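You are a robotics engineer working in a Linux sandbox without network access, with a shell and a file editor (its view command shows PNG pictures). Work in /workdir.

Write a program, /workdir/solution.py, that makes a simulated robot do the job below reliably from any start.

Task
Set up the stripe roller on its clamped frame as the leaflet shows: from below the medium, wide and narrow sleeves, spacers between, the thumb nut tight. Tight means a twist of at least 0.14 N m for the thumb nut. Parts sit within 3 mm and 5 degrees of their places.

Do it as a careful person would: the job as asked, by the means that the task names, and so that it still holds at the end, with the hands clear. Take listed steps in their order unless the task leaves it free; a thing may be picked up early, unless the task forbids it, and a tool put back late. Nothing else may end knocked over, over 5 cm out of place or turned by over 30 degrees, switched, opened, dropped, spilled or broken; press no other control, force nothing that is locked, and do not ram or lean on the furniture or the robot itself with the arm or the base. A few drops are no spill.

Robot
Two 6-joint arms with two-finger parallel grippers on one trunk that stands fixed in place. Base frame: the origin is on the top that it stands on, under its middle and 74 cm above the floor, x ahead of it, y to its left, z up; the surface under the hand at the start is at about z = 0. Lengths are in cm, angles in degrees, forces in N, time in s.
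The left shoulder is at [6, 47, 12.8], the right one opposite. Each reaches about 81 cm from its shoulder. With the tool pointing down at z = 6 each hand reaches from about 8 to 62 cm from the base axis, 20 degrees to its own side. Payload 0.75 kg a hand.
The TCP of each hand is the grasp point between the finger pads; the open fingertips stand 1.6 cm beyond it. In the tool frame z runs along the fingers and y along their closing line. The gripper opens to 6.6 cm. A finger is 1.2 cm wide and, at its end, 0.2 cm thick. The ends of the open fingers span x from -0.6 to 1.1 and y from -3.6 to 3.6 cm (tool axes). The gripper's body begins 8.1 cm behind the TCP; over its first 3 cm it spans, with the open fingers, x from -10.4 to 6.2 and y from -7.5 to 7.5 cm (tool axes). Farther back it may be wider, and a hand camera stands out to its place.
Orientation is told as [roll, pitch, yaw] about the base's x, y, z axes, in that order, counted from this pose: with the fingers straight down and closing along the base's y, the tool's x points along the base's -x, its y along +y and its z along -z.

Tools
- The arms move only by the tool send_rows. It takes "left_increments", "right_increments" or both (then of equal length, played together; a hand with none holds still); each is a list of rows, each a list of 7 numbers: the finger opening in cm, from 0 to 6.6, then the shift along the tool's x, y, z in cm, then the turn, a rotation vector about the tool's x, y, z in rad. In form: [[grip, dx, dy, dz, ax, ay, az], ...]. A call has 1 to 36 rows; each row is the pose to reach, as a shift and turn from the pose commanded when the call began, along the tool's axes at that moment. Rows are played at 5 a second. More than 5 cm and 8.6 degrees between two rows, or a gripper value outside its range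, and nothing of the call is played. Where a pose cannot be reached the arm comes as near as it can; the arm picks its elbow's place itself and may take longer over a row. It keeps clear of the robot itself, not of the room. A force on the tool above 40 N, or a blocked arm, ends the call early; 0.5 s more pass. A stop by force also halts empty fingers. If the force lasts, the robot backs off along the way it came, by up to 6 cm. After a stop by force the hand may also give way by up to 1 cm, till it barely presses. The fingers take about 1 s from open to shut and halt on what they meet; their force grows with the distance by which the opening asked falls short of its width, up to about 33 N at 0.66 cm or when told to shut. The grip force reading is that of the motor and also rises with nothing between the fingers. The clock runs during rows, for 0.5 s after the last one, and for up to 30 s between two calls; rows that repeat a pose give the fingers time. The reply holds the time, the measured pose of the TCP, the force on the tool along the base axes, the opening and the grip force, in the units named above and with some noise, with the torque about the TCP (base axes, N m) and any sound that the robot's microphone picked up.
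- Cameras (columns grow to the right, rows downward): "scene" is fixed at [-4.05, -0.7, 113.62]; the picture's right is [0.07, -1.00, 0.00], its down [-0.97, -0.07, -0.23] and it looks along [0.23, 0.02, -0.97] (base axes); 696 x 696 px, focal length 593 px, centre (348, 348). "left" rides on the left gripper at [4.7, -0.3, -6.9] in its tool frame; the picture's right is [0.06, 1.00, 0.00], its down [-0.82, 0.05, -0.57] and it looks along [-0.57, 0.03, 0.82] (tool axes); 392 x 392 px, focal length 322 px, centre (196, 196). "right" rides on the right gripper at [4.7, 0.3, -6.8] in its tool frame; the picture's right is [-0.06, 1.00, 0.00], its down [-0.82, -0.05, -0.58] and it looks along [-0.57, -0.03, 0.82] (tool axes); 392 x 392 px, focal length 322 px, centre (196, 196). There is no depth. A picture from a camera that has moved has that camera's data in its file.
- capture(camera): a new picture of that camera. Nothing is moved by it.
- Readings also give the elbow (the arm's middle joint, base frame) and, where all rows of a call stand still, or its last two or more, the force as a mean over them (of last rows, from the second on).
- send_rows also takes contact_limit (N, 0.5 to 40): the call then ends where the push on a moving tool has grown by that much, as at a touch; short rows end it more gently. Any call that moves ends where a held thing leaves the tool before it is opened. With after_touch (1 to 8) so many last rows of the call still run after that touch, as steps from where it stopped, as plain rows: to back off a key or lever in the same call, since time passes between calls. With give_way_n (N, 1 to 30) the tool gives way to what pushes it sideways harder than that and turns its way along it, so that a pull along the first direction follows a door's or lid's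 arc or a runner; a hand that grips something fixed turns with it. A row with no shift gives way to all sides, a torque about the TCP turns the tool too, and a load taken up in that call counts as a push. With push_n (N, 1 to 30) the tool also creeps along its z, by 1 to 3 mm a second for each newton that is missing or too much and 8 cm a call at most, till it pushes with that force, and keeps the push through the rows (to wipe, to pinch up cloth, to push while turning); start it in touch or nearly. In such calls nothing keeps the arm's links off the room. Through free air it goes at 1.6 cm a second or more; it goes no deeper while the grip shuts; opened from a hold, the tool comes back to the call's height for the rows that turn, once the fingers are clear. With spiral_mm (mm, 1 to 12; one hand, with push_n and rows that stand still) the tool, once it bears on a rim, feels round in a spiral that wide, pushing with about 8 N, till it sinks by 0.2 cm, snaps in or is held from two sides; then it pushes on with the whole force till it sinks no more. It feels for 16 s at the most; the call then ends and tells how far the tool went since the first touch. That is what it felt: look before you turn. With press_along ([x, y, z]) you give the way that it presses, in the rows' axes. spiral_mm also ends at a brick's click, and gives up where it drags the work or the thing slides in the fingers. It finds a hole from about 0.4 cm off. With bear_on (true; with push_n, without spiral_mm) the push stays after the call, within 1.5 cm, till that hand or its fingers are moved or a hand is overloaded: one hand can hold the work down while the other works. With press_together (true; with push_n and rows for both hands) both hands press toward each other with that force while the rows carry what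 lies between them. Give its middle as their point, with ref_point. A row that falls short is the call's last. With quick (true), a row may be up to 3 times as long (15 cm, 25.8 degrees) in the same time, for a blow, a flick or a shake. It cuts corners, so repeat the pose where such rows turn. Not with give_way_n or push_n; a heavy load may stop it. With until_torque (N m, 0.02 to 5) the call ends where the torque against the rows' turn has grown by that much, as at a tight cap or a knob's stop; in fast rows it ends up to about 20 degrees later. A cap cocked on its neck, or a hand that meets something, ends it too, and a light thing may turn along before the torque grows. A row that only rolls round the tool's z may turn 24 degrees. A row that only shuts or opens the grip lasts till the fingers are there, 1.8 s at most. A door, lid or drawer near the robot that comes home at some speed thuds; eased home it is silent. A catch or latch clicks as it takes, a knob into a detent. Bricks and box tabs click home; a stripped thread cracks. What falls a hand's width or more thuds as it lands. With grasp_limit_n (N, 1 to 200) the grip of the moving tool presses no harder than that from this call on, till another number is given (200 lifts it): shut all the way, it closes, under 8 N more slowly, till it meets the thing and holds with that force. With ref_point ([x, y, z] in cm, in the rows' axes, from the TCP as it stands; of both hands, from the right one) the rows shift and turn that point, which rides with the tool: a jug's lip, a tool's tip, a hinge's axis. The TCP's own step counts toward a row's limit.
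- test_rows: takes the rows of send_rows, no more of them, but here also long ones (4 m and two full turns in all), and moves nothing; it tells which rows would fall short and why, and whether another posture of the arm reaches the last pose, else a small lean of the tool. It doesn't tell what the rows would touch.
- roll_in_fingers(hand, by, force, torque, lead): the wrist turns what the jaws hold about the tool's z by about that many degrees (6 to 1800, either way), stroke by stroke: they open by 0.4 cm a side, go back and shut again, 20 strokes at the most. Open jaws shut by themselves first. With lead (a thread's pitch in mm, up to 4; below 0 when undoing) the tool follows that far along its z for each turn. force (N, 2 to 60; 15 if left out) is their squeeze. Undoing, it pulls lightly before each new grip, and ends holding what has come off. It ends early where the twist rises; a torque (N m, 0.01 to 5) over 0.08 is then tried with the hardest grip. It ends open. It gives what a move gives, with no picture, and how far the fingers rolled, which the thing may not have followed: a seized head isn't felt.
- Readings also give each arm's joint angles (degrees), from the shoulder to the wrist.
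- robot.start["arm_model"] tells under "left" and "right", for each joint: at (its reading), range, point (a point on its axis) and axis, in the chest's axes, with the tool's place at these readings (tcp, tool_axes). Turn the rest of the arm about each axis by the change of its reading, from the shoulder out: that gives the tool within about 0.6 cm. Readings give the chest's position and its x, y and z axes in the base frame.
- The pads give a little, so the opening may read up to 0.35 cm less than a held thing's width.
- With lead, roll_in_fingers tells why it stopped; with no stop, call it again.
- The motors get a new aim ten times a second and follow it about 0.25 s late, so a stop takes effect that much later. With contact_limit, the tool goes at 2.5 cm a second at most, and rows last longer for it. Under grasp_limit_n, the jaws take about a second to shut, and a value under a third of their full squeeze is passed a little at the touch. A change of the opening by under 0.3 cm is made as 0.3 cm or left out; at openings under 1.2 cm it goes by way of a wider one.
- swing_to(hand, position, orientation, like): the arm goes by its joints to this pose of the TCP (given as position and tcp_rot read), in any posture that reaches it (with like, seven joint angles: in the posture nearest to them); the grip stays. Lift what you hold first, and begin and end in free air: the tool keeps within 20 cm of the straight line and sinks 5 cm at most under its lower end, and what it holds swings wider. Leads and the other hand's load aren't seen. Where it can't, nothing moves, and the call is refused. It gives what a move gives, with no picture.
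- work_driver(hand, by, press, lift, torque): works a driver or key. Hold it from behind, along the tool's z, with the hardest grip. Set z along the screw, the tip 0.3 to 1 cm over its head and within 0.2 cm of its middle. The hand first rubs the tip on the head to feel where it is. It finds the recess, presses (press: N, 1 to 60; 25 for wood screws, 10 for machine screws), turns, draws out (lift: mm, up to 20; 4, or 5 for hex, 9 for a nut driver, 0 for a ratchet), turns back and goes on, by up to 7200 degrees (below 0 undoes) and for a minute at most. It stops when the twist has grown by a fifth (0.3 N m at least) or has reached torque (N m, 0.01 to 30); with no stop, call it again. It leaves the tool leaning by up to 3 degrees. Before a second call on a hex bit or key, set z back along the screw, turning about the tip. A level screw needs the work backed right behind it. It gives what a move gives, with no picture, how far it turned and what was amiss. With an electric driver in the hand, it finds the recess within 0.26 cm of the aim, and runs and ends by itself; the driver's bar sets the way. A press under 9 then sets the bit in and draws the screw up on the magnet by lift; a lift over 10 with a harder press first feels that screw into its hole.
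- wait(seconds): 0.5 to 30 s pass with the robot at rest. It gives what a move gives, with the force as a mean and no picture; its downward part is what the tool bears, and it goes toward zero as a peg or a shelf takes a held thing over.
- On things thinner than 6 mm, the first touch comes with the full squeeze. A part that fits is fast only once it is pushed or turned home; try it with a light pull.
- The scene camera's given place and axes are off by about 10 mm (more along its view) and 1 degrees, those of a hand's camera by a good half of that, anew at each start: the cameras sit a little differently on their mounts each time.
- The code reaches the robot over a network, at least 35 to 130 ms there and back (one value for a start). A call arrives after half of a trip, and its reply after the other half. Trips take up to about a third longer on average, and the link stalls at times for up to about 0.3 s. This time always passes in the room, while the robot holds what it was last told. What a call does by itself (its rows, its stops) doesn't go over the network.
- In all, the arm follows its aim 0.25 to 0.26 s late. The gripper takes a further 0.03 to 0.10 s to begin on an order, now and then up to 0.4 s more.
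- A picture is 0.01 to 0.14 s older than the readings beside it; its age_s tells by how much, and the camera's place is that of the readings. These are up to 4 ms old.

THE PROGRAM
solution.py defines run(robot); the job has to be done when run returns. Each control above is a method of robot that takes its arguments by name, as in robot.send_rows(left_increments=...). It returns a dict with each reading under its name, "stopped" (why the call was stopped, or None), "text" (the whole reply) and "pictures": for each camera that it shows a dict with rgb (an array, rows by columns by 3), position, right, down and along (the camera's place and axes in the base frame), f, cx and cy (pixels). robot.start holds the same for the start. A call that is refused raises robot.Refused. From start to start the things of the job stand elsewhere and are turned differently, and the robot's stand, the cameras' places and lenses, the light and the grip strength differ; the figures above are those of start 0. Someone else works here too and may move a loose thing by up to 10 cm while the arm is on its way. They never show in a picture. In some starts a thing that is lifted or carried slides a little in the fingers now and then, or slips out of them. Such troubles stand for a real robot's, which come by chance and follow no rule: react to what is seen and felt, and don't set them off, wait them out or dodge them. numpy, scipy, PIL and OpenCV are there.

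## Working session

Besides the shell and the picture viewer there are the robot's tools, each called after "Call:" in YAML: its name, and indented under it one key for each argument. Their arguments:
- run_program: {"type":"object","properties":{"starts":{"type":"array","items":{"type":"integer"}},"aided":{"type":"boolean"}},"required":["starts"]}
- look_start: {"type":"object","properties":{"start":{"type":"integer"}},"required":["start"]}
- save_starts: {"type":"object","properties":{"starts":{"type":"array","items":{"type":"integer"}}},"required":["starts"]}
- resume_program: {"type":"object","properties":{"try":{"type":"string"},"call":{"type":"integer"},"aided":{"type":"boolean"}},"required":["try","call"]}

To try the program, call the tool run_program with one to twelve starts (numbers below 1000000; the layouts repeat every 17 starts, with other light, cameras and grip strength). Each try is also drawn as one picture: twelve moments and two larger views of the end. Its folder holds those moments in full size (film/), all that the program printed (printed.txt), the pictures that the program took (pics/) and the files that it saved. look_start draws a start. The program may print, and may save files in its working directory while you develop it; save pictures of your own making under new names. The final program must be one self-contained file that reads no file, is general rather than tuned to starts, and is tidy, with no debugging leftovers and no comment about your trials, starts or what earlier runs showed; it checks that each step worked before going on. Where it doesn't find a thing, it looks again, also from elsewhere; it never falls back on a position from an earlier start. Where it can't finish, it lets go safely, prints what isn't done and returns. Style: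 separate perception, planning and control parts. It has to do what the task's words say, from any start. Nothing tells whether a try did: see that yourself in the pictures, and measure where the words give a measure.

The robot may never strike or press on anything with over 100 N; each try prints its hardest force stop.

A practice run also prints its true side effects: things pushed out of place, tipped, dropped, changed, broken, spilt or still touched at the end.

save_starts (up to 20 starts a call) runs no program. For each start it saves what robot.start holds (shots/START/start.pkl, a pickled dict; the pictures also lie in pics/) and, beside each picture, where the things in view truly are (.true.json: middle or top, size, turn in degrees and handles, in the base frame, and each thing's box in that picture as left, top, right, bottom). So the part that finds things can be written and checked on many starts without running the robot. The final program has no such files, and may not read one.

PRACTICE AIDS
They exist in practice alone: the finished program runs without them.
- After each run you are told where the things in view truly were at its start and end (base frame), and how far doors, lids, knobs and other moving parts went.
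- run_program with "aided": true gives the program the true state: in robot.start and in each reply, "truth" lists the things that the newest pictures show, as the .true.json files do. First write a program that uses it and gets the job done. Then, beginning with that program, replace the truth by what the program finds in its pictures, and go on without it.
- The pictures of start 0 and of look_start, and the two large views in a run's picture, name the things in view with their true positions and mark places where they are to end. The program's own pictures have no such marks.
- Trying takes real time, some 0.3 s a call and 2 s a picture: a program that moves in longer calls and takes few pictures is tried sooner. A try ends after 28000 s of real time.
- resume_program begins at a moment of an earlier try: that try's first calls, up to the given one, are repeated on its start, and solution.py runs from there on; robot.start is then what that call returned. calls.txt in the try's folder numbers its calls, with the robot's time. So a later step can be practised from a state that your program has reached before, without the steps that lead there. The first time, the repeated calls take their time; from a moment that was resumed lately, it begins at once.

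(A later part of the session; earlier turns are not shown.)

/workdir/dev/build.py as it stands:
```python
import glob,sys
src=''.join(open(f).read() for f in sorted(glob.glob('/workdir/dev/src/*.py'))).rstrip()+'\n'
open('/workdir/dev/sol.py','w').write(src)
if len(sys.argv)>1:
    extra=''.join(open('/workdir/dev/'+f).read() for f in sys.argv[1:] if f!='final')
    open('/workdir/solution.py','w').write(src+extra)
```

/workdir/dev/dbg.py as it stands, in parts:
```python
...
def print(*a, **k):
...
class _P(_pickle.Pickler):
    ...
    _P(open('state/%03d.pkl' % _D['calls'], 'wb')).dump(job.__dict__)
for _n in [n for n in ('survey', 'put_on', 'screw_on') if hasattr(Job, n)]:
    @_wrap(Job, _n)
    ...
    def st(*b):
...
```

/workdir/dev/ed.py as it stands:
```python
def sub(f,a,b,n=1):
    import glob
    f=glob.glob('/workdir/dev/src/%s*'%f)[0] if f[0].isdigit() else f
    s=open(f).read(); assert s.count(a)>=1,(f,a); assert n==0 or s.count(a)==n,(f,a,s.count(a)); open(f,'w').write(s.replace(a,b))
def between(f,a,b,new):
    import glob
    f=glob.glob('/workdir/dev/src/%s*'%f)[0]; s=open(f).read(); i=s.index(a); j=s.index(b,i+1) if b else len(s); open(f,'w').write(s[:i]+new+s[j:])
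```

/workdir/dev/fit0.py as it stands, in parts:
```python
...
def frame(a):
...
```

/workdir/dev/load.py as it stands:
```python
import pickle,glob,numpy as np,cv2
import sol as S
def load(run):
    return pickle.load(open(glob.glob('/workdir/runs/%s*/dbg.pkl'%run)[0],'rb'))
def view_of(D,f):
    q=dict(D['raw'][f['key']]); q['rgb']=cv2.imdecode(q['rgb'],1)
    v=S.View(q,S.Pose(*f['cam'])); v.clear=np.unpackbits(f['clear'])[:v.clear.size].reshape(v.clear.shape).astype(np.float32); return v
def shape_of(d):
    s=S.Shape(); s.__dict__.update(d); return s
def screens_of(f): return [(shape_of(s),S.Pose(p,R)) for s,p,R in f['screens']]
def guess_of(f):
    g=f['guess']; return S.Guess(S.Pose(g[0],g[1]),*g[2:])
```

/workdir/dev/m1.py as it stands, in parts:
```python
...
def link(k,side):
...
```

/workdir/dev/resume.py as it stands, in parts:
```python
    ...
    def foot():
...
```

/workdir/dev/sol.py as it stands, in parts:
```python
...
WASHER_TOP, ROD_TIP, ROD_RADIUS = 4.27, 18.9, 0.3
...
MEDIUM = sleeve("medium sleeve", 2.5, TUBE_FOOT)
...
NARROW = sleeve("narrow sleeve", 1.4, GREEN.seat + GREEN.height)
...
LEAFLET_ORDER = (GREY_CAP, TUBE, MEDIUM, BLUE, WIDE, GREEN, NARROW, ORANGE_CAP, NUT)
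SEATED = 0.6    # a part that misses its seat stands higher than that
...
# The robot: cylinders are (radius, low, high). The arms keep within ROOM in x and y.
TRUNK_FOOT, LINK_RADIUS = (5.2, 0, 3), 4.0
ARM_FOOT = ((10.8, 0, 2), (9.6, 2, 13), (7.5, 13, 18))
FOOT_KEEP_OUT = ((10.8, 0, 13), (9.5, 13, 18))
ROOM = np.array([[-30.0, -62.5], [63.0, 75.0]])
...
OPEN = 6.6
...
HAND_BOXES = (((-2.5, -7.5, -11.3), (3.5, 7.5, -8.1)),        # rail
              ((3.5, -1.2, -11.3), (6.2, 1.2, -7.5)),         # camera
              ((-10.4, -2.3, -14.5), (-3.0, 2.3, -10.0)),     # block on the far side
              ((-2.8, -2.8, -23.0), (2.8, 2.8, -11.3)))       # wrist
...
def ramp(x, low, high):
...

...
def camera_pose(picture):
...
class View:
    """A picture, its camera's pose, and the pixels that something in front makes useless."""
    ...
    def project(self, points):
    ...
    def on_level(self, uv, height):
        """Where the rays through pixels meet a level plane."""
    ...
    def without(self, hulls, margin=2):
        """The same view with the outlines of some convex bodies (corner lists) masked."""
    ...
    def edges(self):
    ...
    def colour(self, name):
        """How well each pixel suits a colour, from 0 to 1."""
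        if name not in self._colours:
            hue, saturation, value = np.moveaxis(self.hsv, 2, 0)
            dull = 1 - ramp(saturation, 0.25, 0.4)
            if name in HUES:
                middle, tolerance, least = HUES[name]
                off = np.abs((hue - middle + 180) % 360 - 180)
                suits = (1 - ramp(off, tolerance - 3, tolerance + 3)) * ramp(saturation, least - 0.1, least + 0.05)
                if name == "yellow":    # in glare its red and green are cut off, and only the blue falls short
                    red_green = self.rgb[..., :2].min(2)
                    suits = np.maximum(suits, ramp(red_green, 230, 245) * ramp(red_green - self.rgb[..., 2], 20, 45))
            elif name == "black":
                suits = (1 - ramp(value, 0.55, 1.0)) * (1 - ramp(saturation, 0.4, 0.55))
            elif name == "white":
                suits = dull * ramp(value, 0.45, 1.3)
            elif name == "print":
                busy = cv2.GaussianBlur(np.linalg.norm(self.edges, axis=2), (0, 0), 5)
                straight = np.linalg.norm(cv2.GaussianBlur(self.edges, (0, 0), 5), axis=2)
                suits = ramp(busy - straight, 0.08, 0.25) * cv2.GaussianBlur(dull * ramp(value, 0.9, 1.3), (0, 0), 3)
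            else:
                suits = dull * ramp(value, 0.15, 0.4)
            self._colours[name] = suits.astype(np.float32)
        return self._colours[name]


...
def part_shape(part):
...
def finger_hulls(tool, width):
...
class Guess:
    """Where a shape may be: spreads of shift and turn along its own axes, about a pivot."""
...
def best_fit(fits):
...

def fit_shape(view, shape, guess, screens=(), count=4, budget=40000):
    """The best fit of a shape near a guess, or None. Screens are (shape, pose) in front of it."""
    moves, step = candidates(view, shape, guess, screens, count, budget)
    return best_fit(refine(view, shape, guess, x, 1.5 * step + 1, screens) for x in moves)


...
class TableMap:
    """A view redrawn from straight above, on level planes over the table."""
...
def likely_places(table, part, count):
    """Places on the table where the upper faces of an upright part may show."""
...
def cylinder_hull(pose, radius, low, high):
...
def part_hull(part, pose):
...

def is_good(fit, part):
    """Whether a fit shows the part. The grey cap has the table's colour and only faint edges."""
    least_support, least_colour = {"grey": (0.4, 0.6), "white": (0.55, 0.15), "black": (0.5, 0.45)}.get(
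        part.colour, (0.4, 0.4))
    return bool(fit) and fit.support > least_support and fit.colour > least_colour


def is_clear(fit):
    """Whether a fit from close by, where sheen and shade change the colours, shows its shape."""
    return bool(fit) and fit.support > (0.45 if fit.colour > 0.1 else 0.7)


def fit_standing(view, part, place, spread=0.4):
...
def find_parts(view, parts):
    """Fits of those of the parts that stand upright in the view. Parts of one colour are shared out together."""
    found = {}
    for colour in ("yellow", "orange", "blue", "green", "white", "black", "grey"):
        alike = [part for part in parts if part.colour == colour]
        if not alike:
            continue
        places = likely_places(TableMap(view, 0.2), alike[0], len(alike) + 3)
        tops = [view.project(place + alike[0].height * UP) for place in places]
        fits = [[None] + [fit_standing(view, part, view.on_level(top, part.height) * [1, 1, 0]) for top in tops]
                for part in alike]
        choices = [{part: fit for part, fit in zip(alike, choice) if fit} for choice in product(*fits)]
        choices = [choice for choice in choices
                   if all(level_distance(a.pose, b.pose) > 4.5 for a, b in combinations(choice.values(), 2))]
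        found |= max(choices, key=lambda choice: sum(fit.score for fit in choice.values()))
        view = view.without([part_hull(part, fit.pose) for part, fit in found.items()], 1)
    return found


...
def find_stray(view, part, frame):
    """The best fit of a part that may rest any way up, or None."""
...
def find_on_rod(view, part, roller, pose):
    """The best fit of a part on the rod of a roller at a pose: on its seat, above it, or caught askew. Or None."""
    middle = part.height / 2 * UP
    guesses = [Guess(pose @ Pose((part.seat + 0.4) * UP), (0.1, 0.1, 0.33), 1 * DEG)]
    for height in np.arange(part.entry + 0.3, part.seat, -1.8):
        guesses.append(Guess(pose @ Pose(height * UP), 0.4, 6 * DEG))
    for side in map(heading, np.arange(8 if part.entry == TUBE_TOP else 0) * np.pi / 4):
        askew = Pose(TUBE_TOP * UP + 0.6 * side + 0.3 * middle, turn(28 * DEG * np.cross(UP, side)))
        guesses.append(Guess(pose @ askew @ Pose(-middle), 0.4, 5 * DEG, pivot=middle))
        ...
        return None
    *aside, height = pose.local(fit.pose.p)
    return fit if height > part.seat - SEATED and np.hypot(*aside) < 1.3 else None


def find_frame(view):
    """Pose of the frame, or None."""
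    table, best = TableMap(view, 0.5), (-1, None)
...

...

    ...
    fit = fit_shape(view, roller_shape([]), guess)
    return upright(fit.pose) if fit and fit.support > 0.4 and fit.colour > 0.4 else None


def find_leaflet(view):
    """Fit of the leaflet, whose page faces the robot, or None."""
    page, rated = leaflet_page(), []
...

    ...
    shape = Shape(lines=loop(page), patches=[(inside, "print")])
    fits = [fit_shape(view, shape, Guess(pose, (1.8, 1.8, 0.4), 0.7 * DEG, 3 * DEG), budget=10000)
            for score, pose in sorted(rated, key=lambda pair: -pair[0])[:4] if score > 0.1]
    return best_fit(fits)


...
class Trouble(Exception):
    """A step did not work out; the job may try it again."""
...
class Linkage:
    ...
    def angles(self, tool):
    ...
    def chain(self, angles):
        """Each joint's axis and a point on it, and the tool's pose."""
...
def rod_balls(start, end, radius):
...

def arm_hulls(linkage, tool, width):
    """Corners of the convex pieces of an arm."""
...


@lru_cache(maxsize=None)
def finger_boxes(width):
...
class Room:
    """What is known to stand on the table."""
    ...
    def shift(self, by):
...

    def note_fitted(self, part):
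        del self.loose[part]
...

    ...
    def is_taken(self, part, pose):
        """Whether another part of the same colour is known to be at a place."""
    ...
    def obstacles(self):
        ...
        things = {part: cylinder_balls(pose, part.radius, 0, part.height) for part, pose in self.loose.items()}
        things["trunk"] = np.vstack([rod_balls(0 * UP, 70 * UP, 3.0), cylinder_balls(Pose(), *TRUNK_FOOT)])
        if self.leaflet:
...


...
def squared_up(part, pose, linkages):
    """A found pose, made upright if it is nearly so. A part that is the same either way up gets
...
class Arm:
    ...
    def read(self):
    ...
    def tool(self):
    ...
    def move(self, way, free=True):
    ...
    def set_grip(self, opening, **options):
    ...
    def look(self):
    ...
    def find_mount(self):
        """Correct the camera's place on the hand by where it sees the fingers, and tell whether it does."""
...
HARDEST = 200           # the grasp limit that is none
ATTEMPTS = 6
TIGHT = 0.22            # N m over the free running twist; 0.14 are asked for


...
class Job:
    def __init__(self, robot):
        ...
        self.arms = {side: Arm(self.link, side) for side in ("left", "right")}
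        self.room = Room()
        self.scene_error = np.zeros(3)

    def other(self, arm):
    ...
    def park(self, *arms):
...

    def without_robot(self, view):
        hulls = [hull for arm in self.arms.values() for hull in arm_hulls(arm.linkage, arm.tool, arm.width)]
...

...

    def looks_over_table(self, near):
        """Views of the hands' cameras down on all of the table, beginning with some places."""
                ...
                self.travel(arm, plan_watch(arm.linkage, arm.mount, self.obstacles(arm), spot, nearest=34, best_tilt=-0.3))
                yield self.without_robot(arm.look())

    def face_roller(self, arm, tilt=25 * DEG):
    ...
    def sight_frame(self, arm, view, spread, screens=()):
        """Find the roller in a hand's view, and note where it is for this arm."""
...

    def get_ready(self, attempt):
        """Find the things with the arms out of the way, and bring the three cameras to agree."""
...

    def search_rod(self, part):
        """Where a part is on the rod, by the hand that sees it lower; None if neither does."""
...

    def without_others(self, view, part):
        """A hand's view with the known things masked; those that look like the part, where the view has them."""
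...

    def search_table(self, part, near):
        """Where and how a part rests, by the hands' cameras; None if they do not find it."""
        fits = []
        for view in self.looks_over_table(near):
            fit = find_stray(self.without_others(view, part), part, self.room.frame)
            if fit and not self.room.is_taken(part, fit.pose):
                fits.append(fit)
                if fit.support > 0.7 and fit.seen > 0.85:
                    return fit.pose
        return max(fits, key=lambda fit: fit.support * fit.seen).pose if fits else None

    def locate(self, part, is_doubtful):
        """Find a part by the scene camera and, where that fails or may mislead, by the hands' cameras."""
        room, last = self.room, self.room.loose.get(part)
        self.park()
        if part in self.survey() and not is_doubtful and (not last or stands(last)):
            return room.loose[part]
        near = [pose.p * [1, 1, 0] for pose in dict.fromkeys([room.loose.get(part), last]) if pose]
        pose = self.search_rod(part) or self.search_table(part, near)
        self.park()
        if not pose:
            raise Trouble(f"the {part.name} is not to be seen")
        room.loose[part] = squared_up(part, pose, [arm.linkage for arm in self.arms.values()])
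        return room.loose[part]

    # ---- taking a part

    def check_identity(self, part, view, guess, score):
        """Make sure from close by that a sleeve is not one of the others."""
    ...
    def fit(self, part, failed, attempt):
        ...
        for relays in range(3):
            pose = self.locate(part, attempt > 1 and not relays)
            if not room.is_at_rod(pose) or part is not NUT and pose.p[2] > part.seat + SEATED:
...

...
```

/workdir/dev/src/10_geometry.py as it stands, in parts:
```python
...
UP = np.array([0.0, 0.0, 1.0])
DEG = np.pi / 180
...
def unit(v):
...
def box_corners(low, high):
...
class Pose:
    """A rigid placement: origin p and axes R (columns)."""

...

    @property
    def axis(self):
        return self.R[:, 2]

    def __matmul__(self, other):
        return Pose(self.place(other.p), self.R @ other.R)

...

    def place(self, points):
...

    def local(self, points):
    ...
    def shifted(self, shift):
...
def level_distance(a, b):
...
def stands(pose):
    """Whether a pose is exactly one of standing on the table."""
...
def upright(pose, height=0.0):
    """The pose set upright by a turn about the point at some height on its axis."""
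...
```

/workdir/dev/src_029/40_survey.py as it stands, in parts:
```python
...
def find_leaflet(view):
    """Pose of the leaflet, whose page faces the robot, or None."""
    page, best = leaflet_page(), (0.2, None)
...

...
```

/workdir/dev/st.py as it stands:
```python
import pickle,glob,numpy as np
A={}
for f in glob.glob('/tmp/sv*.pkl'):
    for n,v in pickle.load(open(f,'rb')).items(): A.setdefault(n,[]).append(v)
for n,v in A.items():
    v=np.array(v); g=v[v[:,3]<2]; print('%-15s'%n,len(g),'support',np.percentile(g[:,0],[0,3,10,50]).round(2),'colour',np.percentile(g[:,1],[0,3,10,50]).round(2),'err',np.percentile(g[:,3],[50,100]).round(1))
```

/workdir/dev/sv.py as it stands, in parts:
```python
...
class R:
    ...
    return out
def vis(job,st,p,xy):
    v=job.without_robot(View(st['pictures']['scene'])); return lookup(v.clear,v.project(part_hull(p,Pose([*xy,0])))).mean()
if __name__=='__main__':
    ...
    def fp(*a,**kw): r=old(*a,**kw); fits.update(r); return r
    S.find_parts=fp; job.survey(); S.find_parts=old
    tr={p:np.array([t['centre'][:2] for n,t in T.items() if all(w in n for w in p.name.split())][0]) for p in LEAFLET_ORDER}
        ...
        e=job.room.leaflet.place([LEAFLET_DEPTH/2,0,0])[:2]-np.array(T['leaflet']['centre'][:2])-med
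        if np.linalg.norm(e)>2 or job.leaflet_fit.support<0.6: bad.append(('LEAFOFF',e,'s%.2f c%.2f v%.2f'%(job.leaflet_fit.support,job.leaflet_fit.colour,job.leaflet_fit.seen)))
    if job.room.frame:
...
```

View /workdir/dev/s.png

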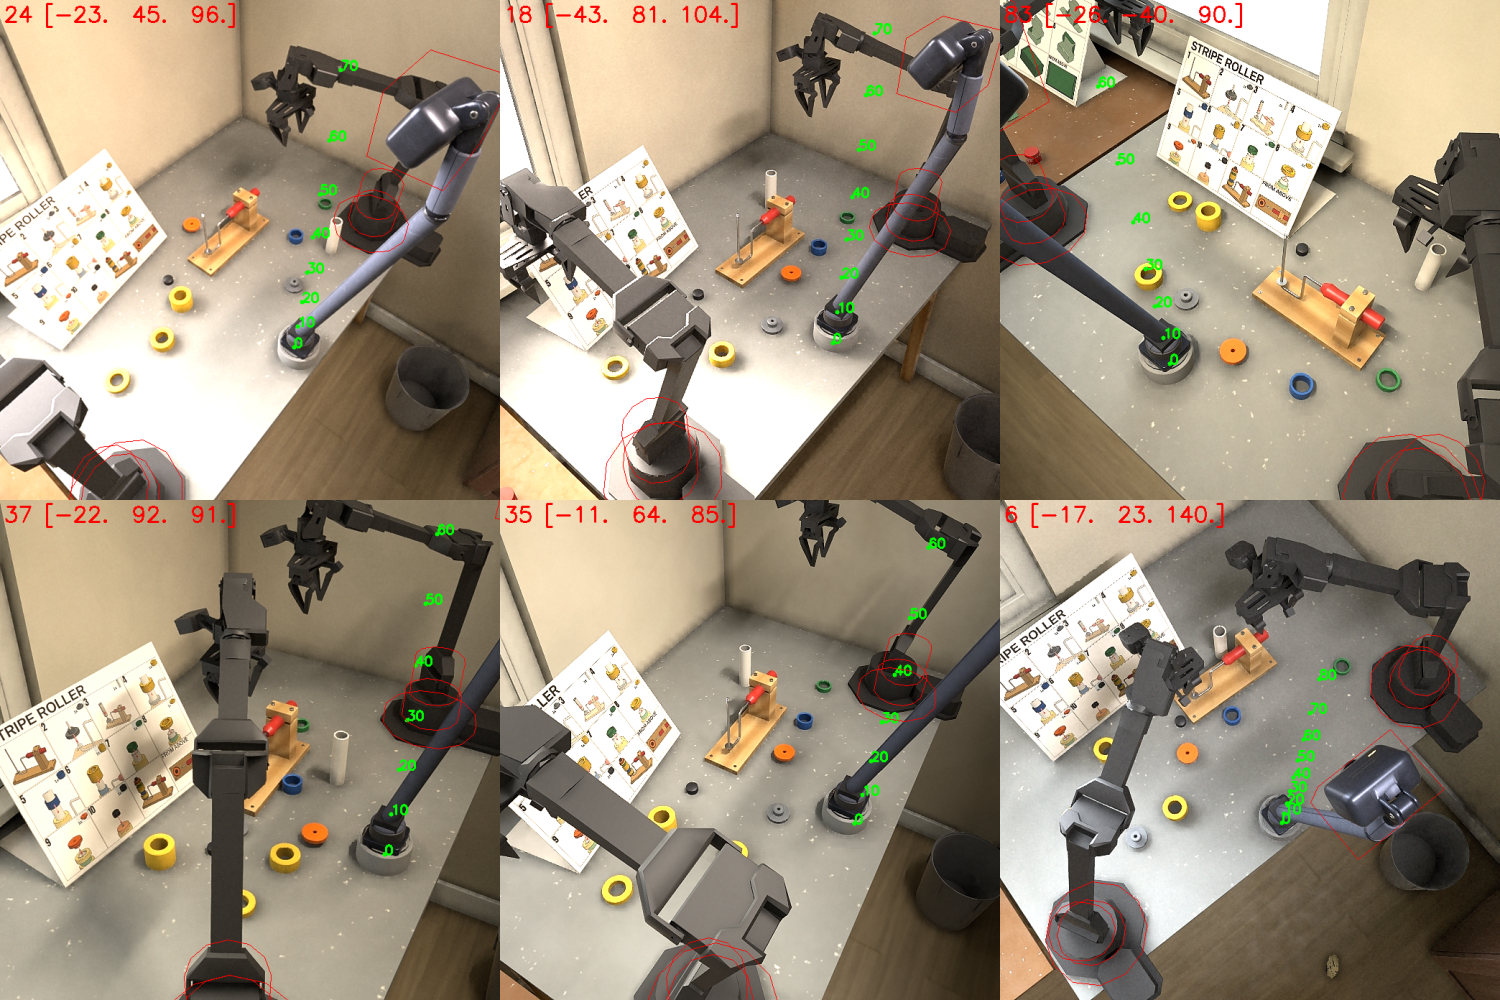

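```bash
cd /workdir/dev; cat > e.py <<'EOF'
from ed import *
sub('30','''                    suits = np.maximum(suits, ramp(red_green, 230, 245) * ramp(red_green - self.rgb[..., 2], 20, 45))
''','''                    suits = np.maximum(suits, ramp(red_green, 235, 248) * ramp(red_green - self.rgb[..., 2], -45, 45))
''')
sub('30','# in glare its red and green are cut off, and only the blue falls short','# glare bleaches it')
sub('20','''TRUNK_FOOT, LINK_RADIUS = (5.2, 0, 3), 4.0
ARM_FOOT = ((10.8, 0, 2), (9.6, 2, 13), (7.5, 13, 18))
''','''TRUNK_FOOT, LINK_RADIUS = (5.2, 0, 7), 4.0
MAST, HEAD = np.array([[0.0, 0.0, 7.0], [-16.0, 0.0, 62.0]]), ((-17, -5.5, 65), (-8, 5.5, 73))
ARM_FOOT = ((10.8, 0, 2), (6.5, 2, 8), (5.5, 8, 17))
''')
sub('50','rod_balls(0 * UP, 70 * UP, 3.0)','rod_balls(*MAST, 3.0)')
between('50','def arm_hulls','@lru_cache','''def rod_hull(start, end, radius):
    ball = radius * unit(np.vstack([box_corners([-1] * 3, [1] * 3), np.eye(3), -np.eye(3)]))
    return np.vstack([start + ball, end + ball])


def arm_hulls(linkage, tool, width):
    _, (shoulder, _, elbow, wrist, *_), _ = linkage.chain(linkage.angles(tool))
    links = ((shoulder, elbow, 3.5), (elbow, elbow, 7.0), (elbow, wrist, 3.5), (wrist, wrist, 5.0))
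    return ([rod_hull(*link) for link in links] + [tool.place(box_corners(*box)) for box in HAND_BOXES]
            + finger_hulls(tool, width))


def stand_hulls(linkages):
    """The parts of the robot that do not move."""
    feet = [cylinder_hull(Pose(linkage.shoulder * [1, 1, 0]), *size) for linkage in linkages for size in ARM_FOOT]
    return feet + [cylinder_hull(Pose(), *TRUNK_FOOT), rod_hull(*MAST, 2.5), box_corners(*HEAD)]


''')
sub('50','''    def note_fitted''','''    @property
    def missing(self):
        return [part for part in LEAFLET_ORDER if part not in [*self.loose, *self.fitted]]

    def note_fitted''')
sub('30','''def fit_shape(''','''def best_seen(fits):
    """Among fits from several views."""
    return max(filter(None, fits), key=lambda fit: fit.support * fit.seen, default=None)


def fit_shape(''')
sub('40','''    return upright(fit.pose) if fit and fit.support > 0.4 and fit.colour > 0.4 else None''','''    return replace(fit, pose=upright(fit.pose)) if fit and fit.support > 0.4 and fit.colour > 0.4 else None''')
sub('40','"""Pose of the frame, or None."""','"""Fit of the frame, or None."""')
sub('40','''    fits = [fit_shape(view, shape, Guess(pose, (1.8, 1.8, 0.4), 0.7 * DEG, 3 * DEG), budget=10000)
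            for score, pose in sorted(rated, key=lambda pair: -pair[0])[:4] if score > 0.1]
    return best_fit(fits)
''','''    fit = best_fit(fit_shape(view, shape, Guess(pose, (1.8, 1.8, 0.4), 0.7 * DEG, 3 * DEG), budget=10000)
                   for score, pose in sorted(rated, key=lambda pair: -pair[0])[:4] if score > 0.1)
    return fit.pose if fit and fit.support > 0.4 else None
''')
sub('40','"""Fit of the leaflet,','"""Pose of the leaflet,')
sub('40','''        fits = [[None] + [fit_standing(view, part, view.on_level(top, part.height) * [1, 1, 0]) for top in tops]
                for part in alike]
''','''        fits = [[fit_standing(view, part, view.on_level(top, part.height) * [1, 1, 0]) for top in tops]
                for part in alike]
        least = 0.48 if colour == "grey" else 0.62
        fits = [[None] + [fit for fit in row if fit and fit.support > least and fit.seen > 0.5] for row in fits]
''')
between('70','    def without_robot','    def looks_over_table','''    def scene(self):
        """The scene camera's view, with the robot masked."""
        picture = self.link.picture("scene")
        hulls = [hull for arm in self.arms.values() for hull in arm_hulls(arm.linkage, arm.tool, arm.width)]
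        return View(picture, camera_pose(picture).shifted(-self.scene_error)).without(hulls + self.stand)

    def survey(self, view):
        """Bring the loose parts up to date from the scene camera's view; gives those that it shows standing."""
        room, seen = self.room, {}
        view = view.without(room.hulls(), 0)
        for part, pose in room.loose.items():
            fit = stands(pose) and fit_standing(view, part, pose.p, 0.6)
            if fit:
                seen[part] = fit
                view = view.without([part_hull(part, fit.pose)], 1)
        for part, fit in find_parts(view, [part for part in LEAFLET_ORDER if part not in [*seen, *room.fitted]]).items():
            is_near = level_distance(fit.pose, room.loose.get(part, fit.pose)) < STRAYING
            if (is_near or fit.support > 0.7) and not room.is_taken(part, fit.pose):
                seen[part] = fit
        room.loose |= {part: Pose(fit.pose.p * [1, 1, 0]) for part, fit in seen.items()}
        return list(seen)

''')
sub('70','yield self.without_robot(arm.look())','yield arm.look().without(self.stand)')
sub('70','''        self.room = Room()
        self.scene_error''','''        self.linkages = [arm.linkage for arm in self.arms.values()]
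        self.stand = stand_hulls(self.linkages)
        self.room = Room()
        self.scene_error''')
sub('70','ATTEMPTS = 6\n','ATTEMPTS = 6\nSTRAYING = 13           # how far from its last place a part is readily believed to be\n')
between('70','    def get_ready','    def search_rod','''    def find_things(self):
        """Find what stands on the table, with the arms as they are and with the arms out of the way."""
        self.room = room = Room()
        frames = []
        for _ in range(2):
            view = self.scene()
            room.leaflet = room.leaflet or find_leaflet(view)
            frames.append(find_frame(view.without(Room(leaflet=room.leaflet).hulls())))
            room.frame = best_seen(frames).pose if any(frames) else None
            self.survey(view)
            self.park()
        if not room.frame:
            fit = next(filter(None, map(find_frame, self.looks_over_table([]))), None)
            if not fit:
                raise Trouble("the frame is not to be seen")
            room.frame = fit.pose

    def get_ready(self, attempt):
        """Find the things, and bring the three cameras to agree."""
        self.find_things()
        room = self.room
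        for arm in self.arms.values():
            arm.frame = None
            arm.set_grip(OPEN)
            is_sure = arm.find_mount()
            self.face_roller(arm, (25, 10, 40)[attempt % 3] * DEG)
            if not is_sure:
                arm.find_mount()
            self.sight_frame(arm, arm.look(), 1.8)
        error = (room.frame.p - np.mean([arm.frame.p for arm in self.arms.values()], 0)) * [1, 1, 0] + room.frame.p * UP
        self.scene_error = self.scene_error + error
        room.shift(-error)
        if room.missing:
            self.survey(self.scene())
        for part in room.missing:
            with suppress(Trouble):
                self.locate(part, 0)

''')
between('70','    def search_table','    # ---- taking a part','''    def search_table(self, part, near):
        """Where and how a part rests, by the hands' cameras; None if they do not find it."""
        fits = []
        for view in self.looks_over_table(near):
            fit = find_stray(self.without_others(view, part), part, self.room.frame)
            if fit and not self.room.is_taken(part, fit.pose):
                is_confirmed = any(level_distance(fit.pose, other.pose) < 2.5 for other in fits)
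                if fit.support > (0.52 if is_confirmed else 0.7) and fit.seen > 0.85:
                    return best_seen([fit] + fits * is_confirmed).pose
                fits.append(fit)
        return best_seen(fits).pose if fits else None

    def locate(self, part, failures):
        """Where a part is. The scene camera, or else its last place, is trusted till it has led to failures."""
        room, last = self.room, self.room.loose.get(part)
        self.park()
        trust = 2 if part in self.survey(self.scene()) else 1 if last else 0
        if failures < trust and (not last or stands(last)):
            return room.loose[part]
        near = [pose.p * [1, 1, 0] for pose in dict.fromkeys([room.loose.get(part), last]) if pose]
        pose = self.search_rod(part) or self.search_table(part, near)
        self.park()
        if not pose:
            raise Trouble(f"the {part.name} is not to be seen")
        room.loose[part] = squared_up(part, pose, self.linkages)
        return room.loose[part]

''')
sub('70','self.locate(part, attempt > 1 and not relays)','self.locate(part, 0 if relays else attempt)')
s=open('sv.py').read()
s=s.replace("S.find_parts=fp; job.survey(); S.find_parts=old","S.find_parts=fp; first(job); S.find_parts=old")
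s=s.replace(" or job.leaflet_fit.support<0.6: bad.append(('LEAFOFF',e,'s%.2f c%.2f v%.2f'%(job.leaflet_fit.support,job.leaflet_fit.colour,job.leaflet_fit.seen)))",": bad.append(('LEAFOFF',e))")
s=s.replace("v=job.without_robot(View(st['pictures']['scene']))","v=job.scene()")
s=s.replace("def vis(","""def first(job):
    v=job.scene(); r=job.room; r.leaflet=find_leaflet(v); f=find_frame(v.without(r.hulls())); r.frame=f and f.pose; job.survey(v)
def vis(""")
open('sv.py','w').write(s)
sub('sw.py','job.survey()','first(job)')
EOF
python3 e.py; python3 build.py; export OMP_NUM_THREADS=1; (python3 sv.py "range(0,48)" > a.txt & python3 sv.py "range(48,97)" > b.txt; wait); cat a.txt b.txt; python3 st.py; grep -l "grey end cap is not on its seat" ../runs/02[89]*/log.txt; cat r1.py
```

```text
2 ('miss', 'green spacer', ([ 39.3, -41.4]), 'vis 0.1')
6 ('miss', 'wide sleeve', ([37.5, 22.3]), 'vis 0.2') ('miss', 'narrow sleeve', ([29.1, 37.8]), 'vis 0.0')
11 ('miss', 'orange end cap', ([ 27.7, -26.6]), 'vis 1.0')
18 ('miss', 'wide sleeve', ([31.9, 22.2]), 'vis 0.0')
23 ('miss', 'core tube', ([ 42. , -14.8]), 'vis 0.5')
24 ('miss', 'core tube', ([ 10.9, -31.6]), 'vis 0.5')
25 ('miss', 'grey end cap', ([13. ,  0.8]), 'vis 0.4')
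28 ('miss', 'medium sleeve', ([15. , 14.5]), 'vis 0.0')
29 ('FALSE', 'medium sleeve', ([22.6, 33.3]), ([15.4, 19.5]), 's0.86 c0.61 v1.00') ('FALSE', 'narrow sleeve', ([15.7, 20.1]), ([22.8, 32.9]), 's0.84 c0.93 v1.00')
31 ('FALSE', 'medium sleeve', ([22.1, 26.1]), ([19.7, 17.9]), 's0.85 c0.45 v1.00') ('FALSE', 'narrow sleeve', ([19.3, 17.2]), ([23. , 27.2]), 's0.89 c0.85 v1.00')
32 ('miss', 'narrow sleeve', ([30.3, 26.4]), 'vis 0.2')
35 ('miss', 'medium sleeve', ([15.3, 21.2]), 'vis 0.0') ('miss', 'wide sleeve', ([31.9, 22.2]), 'vis 0.4')
36 ('miss', 'green spacer', ([ 39.3, -41.4]), 'vis 0.1')
37 ('miss', 'grey end cap', ([27.5,  7. ]), 'vis 0.0') ('miss', 'narrow sleeve', ([17.5, 23.3]), 'vis 0.1') ('miss', 'thumb nut', ([28.1, 13.9]), 'vis 0.0') NOFRAME
40 ('miss', 'wide sleeve', ([37.5, 22.3]), 'vis 0.1') ('miss', 'narrow sleeve', ([29.1, 37.8]), 'vis 0.5')
41 ('miss', 'narrow sleeve', ([27.6, 32.4]), 'vis 1.0')
46 ('miss', 'narrow sleeve', ([22.8, 32.9]), 'vis 1.0')
57 ('miss', 'wide sleeve', ([37.5, 22.3]), 'vis 0.0') ('miss', 'narrow sleeve', ([29.1, 37.8]), 'vis 0.0')
62 ('miss', 'orange end cap', ([ 27.7, -26.6]), 'vis 1.0')
76 ('miss', 'narrow sleeve', ([19.7, 32.8]), 'vis 1.0')
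79 ('miss', 'grey end cap', ([  4.8, -10.8]), 'vis 0.6')
83 ('miss', 'core tube', ([ 46. , -28.5]), 'vis 0.6')
86 ('miss', 'orange end cap', ([19.2, -8.8]), 'vis 0.5')
87 ('miss', 'green spacer', ([ 39.3, -41.4]), 'vis 0.4')
91 ('FALSE', 'narrow sleeve', ([16.4, 20.2]), ([29.1, 37.8]), 's0.85 c0.87 v1.00') ('miss', 'grey end cap', ([16.8, 28.6]), 'vis 0.2') ('miss', 'medium sleeve', ([16.7, 17.7]), 'vis 1.0') ('miss', 'wide sleeve', ([37.5, 22.3]), 'vis 0.4')
96 ('miss', 'orange end cap', ([ 27.7, -26.6]), 'vis 1.0')
medium sleeve   92 support [0.76 0.82 0.84 0.89] colour [0.56 0.75 0.83 0.93] err [0.2 0.8]
wide sleeve     91 support [0.84 0.86 0.89 0.93] colour [0.76 0.81 0.87 0.93] err [0.2 0.7]
narrow sleeve   86 support [0.75 0.78 0.79 0.87] colour [0.4  0.68 0.77 0.91] err [0.4 1.3]
orange end cap  93 support [0.81 0.85 0.87 0.91] colour [0.55 0.82 0.85 0.93] err [0.2 1.1]
blue spacer     97 support [0.76 0.8  0.84 0.9 ] colour [0.93 0.95 0.95 0.98] err [0.2 0.9]
green spacer    94 support [0.69 0.72 0.78 0.87] colour [0.55 0.86 0.93 0.96] err [0.4 1.4]
core tube       94 support [0.67 0.81 0.83 0.89] colour [0.38 0.44 0.52 0.63] err [0.3 1.4]
thumb nut       96 support [0.8  0.84 0.88 0.94] colour [0.66 0.67 0.83 0.95] err [0.1 0.5]
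grey end cap    93 support [0.5  0.52 0.57 0.66] colour [0.95 0.96 0.97 1.  ] err [0.2 1.6]
../runs/029_start23/log.txt
../runs/029_start26/log.txt
../runs/029_start27/log.txt
from load import *
from sol import *
import time,sys
np.set_printoptions(precision=2,suppress=True,linewidth=200)
def truth(T,name):
    T=T['things'] if isinstance(T,dict) else T or []
    return [(t['centre'],t.get('tilt')) for t in T if all(w in t['name'] for w in name.split())]
for run in sys.argv[1:]:
    D=load(run+'/../'+run)
    for f in D['strays']:
        if f['who']!='find_on_rod': continue
        part=[p for p in LEAFLET_ORDER if p.name==f['part']][0]; v=view_of(D,f); pose=Pose(*f['frame'])
        t=time.time(); fit=find_on_rod(v,part,roller_shape(LEAFLET_ORDER[:LEAFLET_ORDER.index(part)]),pose)
        tr=truth(f['truth'],part.name); on=bool(tr) and tr[0][0][2]>5
        if fit or on:
            loc=fit and pose.inverse()@fit.pose
            flag='' if bool(fit)==on else '<<<<<'
            if flag or tr[0][1]>3 or fit.support<0.72: print(run,f['key'],part.name,fit and ('s%.2f c%.2f'%(fit.support,fit.colour),loc.place(part.height/2*UP),round(angle_between(loc.axis,UP)/DEG)),tr,'%.1fs'%(time.time()-t),flag)
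```

```bash
cd /workdir/dev; cat > t12.py <<'EOF'
from sv import *
ims=[]
for k,xy in ((41,(27.6,32.4)),(46,(22.8,32.9)),(76,(19.7,32.8)),(29,(22.8,32.9))):
    st=pickle.load(open('/workdir/shots/%d/start.pkl'%k,'rb')); job=Job(R(st)); first(job); v=job.scene().without(job.room.hulls(),0)
    print(k,likely_places(TableMap(v,0.2),MEDIUM,6))
    for p in (NARROW,MEDIUM):
        f=fit_shape(v,part_shape(p),Guess(Pose([*xy,0]),(1,1,.2),1*DEG)); print(p.name,f.pose.p,f.support,f.colour)
    u=v.project(f.pose.p).astype(int); sl=np.s_[u[1]-40:u[1]+40,u[0]-40:u[0]+40]
    print(v.rgb[u[1]-2,u[0]-16:u[0]+16:2].astype(int).tolist())
    ims.append(cv2.resize(np.vstack([v.rgb[sl][...,::-1],np.dstack([v.colour('yellow')[sl]*255]*3)]).astype(np.uint8),None,fx=4,fy=4,interpolation=0))
cv2.imwrite('s.png',np.hstack(ims))
EOF
python3 t12.py
```

```text
41 [array([30.4,  9.4,  0. ]), array([25.8, 19.8,  0. ]), array([26.4, 33.2,  0. ]), array([ 19.8, -27.8,   0. ]), array([ 20.4, -45. ,   0. ]), array([ 46.8, -12.4,   0. ])]
narrow sleeve [26.6 33.6  0.2] 0.8736320307876776 0.3124138116836548
medium sleeve [26.4 33.3  0. ] 0.6882453094666328 0.2693912386894226
[[234, 238, 208], [245, 238, 195], [129, 103, 44], [116, 102, 76], [116, 111, 97], [112, 109, 95], [112, 107, 95], [115, 110, 97], [101, 96, 83], [98, 92, 79], [88, 78, 44], [245, 242, 182], [233, 237, 174], [237, 240, 164], [223, 208, 109], [151, 132, 71]]
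46 [array([39. , 25.4,  0. ]), array([16., 21.,  0.]), array([23.4, 33.8,  0. ]), array([ 19. , -33.6,   0. ]), array([36.8, 24.2,  0. ]), array([ 37. , -24.4,   0. ])]
narrow sleeve [23.6 34.2  0. ] 0.7834639691493568 0.30553197860717773
medium sleeve [23.4 34.  -0.1] 0.8115117224662497 0.21563425660133362
[[230, 235, 230], [247, 247, 234], [246, 245, 232], [247, 237, 191], [127, 109, 63], [123, 118, 107], [100, 98, 91], [99, 98, 90], [105, 103, 95], [112, 108, 101], [139, 138, 119], [247, 246, 217], [250, 246, 203], [223, 208, 144], [184, 183, 165], [183, 189, 189]]
76 [array([24. , 12.6,  0. ]), array([32.4, 22.6,  0. ]), array([19.8, 32.6,  0. ]), array([ 25. , -23.2,   0. ]), array([ 13.8, -30.4,   0. ]), array([ 43. , -28.2,   0. ])]
narrow sleeve [20.2 32.8 -0.1] 0.7851737204864729 0.28604385256767273
medium sleeve [19.9 32.6 -0.2] 0.8507903219347749 0.23167303204536438
[[217, 211, 193], [249, 246, 215], [252, 248, 211], [233, 220, 164], [89, 71, 31], [102, 91, 76], [103, 94, 80], [109, 100, 87], [116, 107, 94], [137, 128, 117], [133, 124, 102], [209, 194, 149], [252, 246, 205], [253, 245, 203], [226, 206, 151], [183, 174, 148]]
29 [array([38.6, 24.8,  0. ]), array([15.2, 20. ,  0. ]), array([22.4, 33.2,  0. ]), array([ 19.4, -35.4,   0. ]), array([ 23.4, -19.2,   0. ]), array([36.2, 24. ,  0. ])]
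narrow sleeve [22.8 33.5  0. ] 0.7807981043915976 0.6961238980293274
medium sleeve [22.6 33.3 -0.1] 0.8591734242834528 0.6090158820152283
[[231, 220, 167], [255, 251, 172], [252, 246, 162], [231, 213, 126], [111, 99, 65], [105, 96, 89], [100, 93, 88], [102, 96, 88], [114, 112, 104], [124, 119, 111], [137, 130, 121], [115, 103, 62], [255, 245, 150], [251, 248, 147], [255, 246, 140], [123, 102, 52]]
```

View /workdir/dev/s.png

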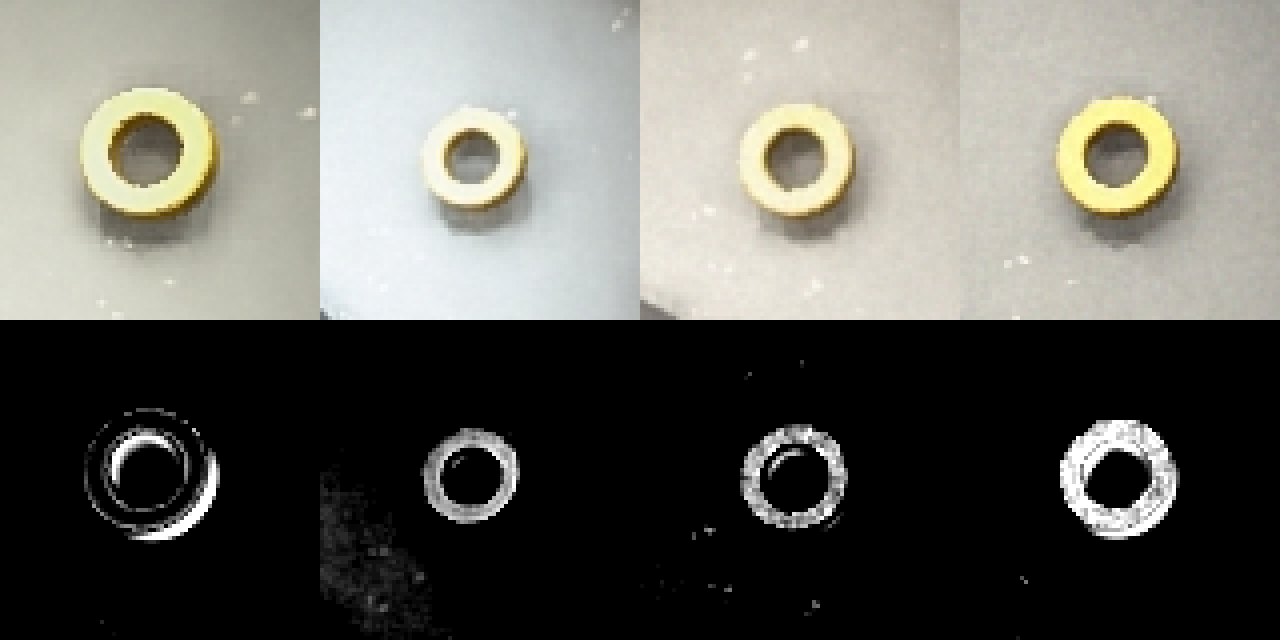

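```bash
cd /workdir/dev; cat > e.py <<'EOF'
from ed import *
sub('30','ramp(red_green, 235, 248) * ramp(red_green - self.rgb[..., 2], -45, 45)','ramp(red_green, 215, 232) * ramp(red_green - self.rgb[..., 2], -15, 45)')
between('40','def is_good','def is_clear','''def is_good(fit, part):
    """Whether a fit shows the part. The grey cap has the table's colour and only faint edges."""
    least = {"grey": (0.4, 0.6), "white": (0.55, 0.15), "black": (0.5, 0.45)}
    least_support, least_colour = least.get(part.colour, (0.4, 0.15 if fit and fit.support > 0.7 else 0.4))
    return bool(fit) and fit.support > least_support and fit.colour > least_colour


''')
sub('40','fit.support > least and fit.seen > 0.5]','fit.support > least and fit.seen > 0.3]')
EOF
python3 e.py; python3 build.py; export OMP_NUM_THREADS=1; (python3 sv.py "[11,41,46,76,29,31,37,25,33,62,96,86,87,91,79]" > a.txt & python3 r1.py 029_start23 029_start26 029_start27 > b.txt; wait); cat a.txt b.txt; grep -h -B6 "grey end cap is not on its seat" ../runs/029*/log.txt | grep -E "fit|SEAT" | cut -c1-220
```

```text
46 ('FALSE', 'medium sleeve', ([23.4, 34. ]), ([15.4, 19.5]), 's0.81 c0.29 v1.00') ('FALSE', 'narrow sleeve', ([16.2, 21.3]), ([22.8, 32.9]), 's0.87 c0.77 v1.00')
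29 ('FALSE', 'medium sleeve', ([22.6, 33.3]), ([15.4, 19.5]), 's0.86 c0.75 v1.00') ('FALSE', 'narrow sleeve', ([15.7, 20.1]), ([22.8, 32.9]), 's0.84 c0.94 v1.00')
31 ('FALSE', 'medium sleeve', ([22.1, 26.1]), ([19.7, 17.9]), 's0.85 c0.48 v1.00') ('FALSE', 'narrow sleeve', ([19.3, 17.2]), ([23. , 27.2]), 's0.89 c0.91 v1.00')
37 ('miss', 'grey end cap', ([27.5,  7. ]), 'vis 0.0') ('miss', 'narrow sleeve', ([17.5, 23.3]), 'vis 0.1') ('miss', 'thumb nut', ([28.1, 13.9]), 'vis 0.0') NOFRAME
25 ('miss', 'grey end cap', ([13. ,  0.8]), 'vis 0.4')
62 ('miss', 'orange end cap', ([ 27.7, -26.6]), 'vis 1.0')
91 ('FALSE', 'narrow sleeve', ([16.4, 20.2]), ([29.1, 37.8]), 's0.85 c0.96 v1.00') ('miss', 'grey end cap', ([16.8, 28.6]), 'vis 0.2') ('miss', 'medium sleeve', ([16.7, 17.7]), 'vis 1.0')
79 ('miss', 'grey end cap', ([  4.8, -10.8]), 'vis 0.6')
029_start26 494_left thumb nut ('s0.70 c0.98', array([ 0.02, -0.08, 18.8 ]), 0) [([35.5, -2.0, 18.9], 0)] 0.1s 
     fit 118_left find_on_rod s0.88 c1.00 v1.00 (array([35.6 , -1.32,  4.32]), array([0.  , 0.01, 1.  ])) 1.3s [([35.5, -2.0, 5.3], 0)]
SEAT grey end cap [-0.14  0.66  0.64] [([35.5, -2.0, 5.3], 0)]
     fit 056_left find_on_rod s0.88 c1.00 v1.00 (array([35.66, -1.52,  4.42]), array([0.  , 0.01, 1.  ])) 1.6s [([35.5, -2.0, 5.3], 0)]
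SEAT grey end cap [-0.24  0.81  0.72] [([35.5, -2.0, 5.3], 0)]
     fit 065_left find_on_rod s0.87 c1.00 v1.00 (array([35.97, -6.52,  4.3 ]), array([-0.,  0.,  1.])) 2.2s [([35.5, -7.0, 5.3], 0)]
SEAT grey end cap [-0.11  0.83  0.76] [([35.5, -7.0, 5.3], 0)]
```

```bash
cd /workdir/dev; cat > e.py <<'EOF'
from ed import *
sub('40','''    *aside, height = pose.local(fit.pose.p)
    return fit if height > part.seat - SEATED and np.hypot(*aside) < 1.3 else None
''','''    if level_distance(fit.pose, pose) > 1.3 + 0.2:
        return None
''' if False else '''    foot, sight = pose.local(fit.pose.p), (fit.pose.p - view.pose.p) @ pose.R
    if foot[2] < part.seat - SEATED or np.hypot(*foot[:2]) > 1.3:
        return None
    if part.entry < ROD_TIP:
        return fit
    depth_error = sight * (foot[:2] @ sight[:2]) / (sight[:2] @ sight[:2])     # the rod centres a narrow bore
    return replace(fit, pose=fit.pose.shifted(-pose.R @ depth_error))
''')
s=open('dbg.py').read()
s=s.replace("for _n in [n for n in ('survey', 'put_on', 'screw_on')","for _n in [n for n in ('scene', 'put_on', 'screw_on')")
open('dbg.py','w').write(s)
EOF
python3 e.py; python3 build.py dbg.py; python3 lint.py
```

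```text
unused top []
unused methods []
unknown attrs {'__dict__'}
long [856, 1363, 1595, 1748, 1762] lines 2247
```

Call:
run_program:
  starts: [37,91]
  aided: true

```text
start 37: the program ran to its end; ended at 1090 s after 623 calls; force stops 0; side effects: none; picture: runs/034_start37/film.png
truly, at the start (base frame, cm): grey end cap middle [27.5, 7.0, 1.1], turned 141.0 degrees; orange end cap middle [13.1, 2.0, 1.1], turned 167.0 degrees; core tube middle [16.2, -16.5, 6.0], turned 148.0 degrees; medium roller sleeve middle [15.3, 10.2, 1.3], turned -88.0 degrees; blue spacer middle [23.4, -9.6, 1.2], turned -27.0 degrees; wide roller sleeve middle [35.7, 20.6, 2.1], turned -179.0 degrees; green spacer middle [31.6, -30.8, 0.7], turned -45.0 degrees; narrow roller sleeve middle [17.5, 23.3, 0.7], turned -136.0 degrees; thumb nut middle [28.1, 13.9, 0.8], turned 44.0 degrees; leaflet middle [53.2, 12.7, 13.3], turned -97.0 degrees
truly, at the end (base frame, cm): grey end cap middle [30.5, -2.0, 5.3], turned 93.0 degrees; orange end cap middle [30.5, -2.0, 17.0], turned 142.0 degrees; medium roller sleeve middle [30.5, -2.0, 6.3], turned -95.0 degrees; blue spacer middle [30.5, -2.0, 8.8], turned 40.0 degrees; wide roller sleeve middle [30.6, -2.0, 12.1], turned -173.0 degrees; green spacer middle [30.5, -2.0, 14.9], turned 16.0 degrees; narrow roller sleeve middle [30.5, -1.9, 16.3], turned -111.0 degrees; thumb nut middle [30.5, -2.0, 18.9], turned 93.0 degrees; leaflet middle [53.2, 12.7, 13.3], turned -97.0 degrees
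[24] >search_rod grey end cap None truth [([27.5, 7.0, 1.1], 0)]
[29] >search_table grey end cap (array([27.17,  7.17,  0.01]), array([ 0., -0.,  1.])) truth [([27.5, 7.0, 1.1], 0)]
[35] >search_rod narrow sleeve None truth [([17.5, 23.3, 0.7], 0)]
[43] >search_table narrow sleeve (array([18.54, 23.83,  0.15]), array([-0.06, -0.01,  1.  ])) truth [([17.5, 23.3, 0.7], 0)]
[49] >search_rod thumb nut None truth [([28.1, 13.9, 0.8], 0)]
[52] >search_table thumb nut (array([ 8.68, 10.41,  1.4 ]), array([ 0.04, -0.06, -1.  ])) truth []
[209] Trying again: no hand can take the blue spacer from where it is
[214] >search_rod blue spacer None truth [([23.4, -9.6, 1.2], 0)]
[217] >search_table blue spacer (array([24.23, -9.96,  0.03]), array([-0.01,  0.  ,  1.  ])) truth [([23.4, -9.6, 1.2], 0)]
[304] Trying again: the green spacer is not where it was
[310] >search_rod green spacer None truth []
[313] >search_table green spacer (array([ 38.25, -33.81,   0.05]), array([-0.02,  0.01,  1.  ])) truth [([37.6, -33.3, 0.7], 0)]
[443] >search_rod thumb nut None truth [([28.1, 13.9, 0.8], 0)]
[446] >search_table thumb nut (array([6.35, 0.72, 1.38]), array([ 1.  ,  0.01, -0.05])) truth [([28.1, 13.9, 0.8], 0)]
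[451] Trying again: the thumb nut is not where it was
[457] >search_rod thumb nut None truth [([28.1, 13.9, 0.8], 0)]
[465] >search_table thumb nut (array([28.34, 14.17,  1.31]), array([-0.  , -0.01, -1.  ])) truth [([28.1, 13.9, 0.8], 0)]
[466] Trying again: no hand can take the thumb nut from where it is
[471] >search_rod thumb nut None truth [([28.1, 13.9, 0.8], 0)]
[474] >search_table thumb nut (array([29.41, 14.07,  0.06]), array([-0.03,  0.03,  1.  ])) truth [([28.1, 13.9, 0.8], 0)]
[621] Done: all parts are on the rod and the thumb nut is tight.
[623] END calls 623 real 893

start 91: the program ran to its end; ended at 795 s after 520 calls; force stops 0; side effects: none; picture: runs/034_start91/film.png
truly, at the start (base frame, cm): grey end cap middle [16.8, 28.6, 1.1], turned -28.0 degrees; orange end cap middle [25.6, 7.6, 1.1], turned -18.0 degrees; core tube middle [42.0, -14.8, 6.0], turned 162.0 degrees; medium roller sleeve middle [16.7, 17.7, 1.3], turned 13.0 degrees; blue spacer middle [26.7, -6.5, 1.2], turned 105.0 degrees; wide roller sleeve middle [37.5, 22.3, 2.1], turned 16.0 degrees; green spacer middle [20.5, -36.3, 0.7], turned -44.0 degrees; narrow roller sleeve middle [29.1, 37.8, 0.7], turned -145.0 degrees; thumb nut middle [33.5, 4.1, 0.8], turned -16.0 degrees; leaflet middle [55.1, 13.7, 13.3], turned -85.0 degrees
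truly, at the end (base frame, cm): grey end cap middle [35.5, -2.0, 5.3], turned -117.0 degrees; orange end cap middle [35.5, -2.0, 17.0], turned -20.0 degrees; medium roller sleeve middle [35.5, -2.0, 6.3], turned -64.0 degrees; blue spacer middle [35.6, -2.0, 8.8], turned 150.0 degrees; wide roller sleeve middle [35.6, -2.0, 12.1], turned 28.0 degrees; green spacer middle [35.5, -1.9, 14.9], turned -134.0 degrees; narrow roller sleeve middle [35.6, -1.9, 16.3], turned 146.0 degrees; thumb nut middle [35.5, -2.0, 18.9], turned -51.0 degrees; leaflet middle [55.1, 13.7, 13.3], turned -85.0 degrees
[132] Trying again: what was taken for the medium sleeve is the narrow sleeve
[518] Done: all parts are on the rod and the thumb nut is tight.
[520] END calls 520 real 644
```

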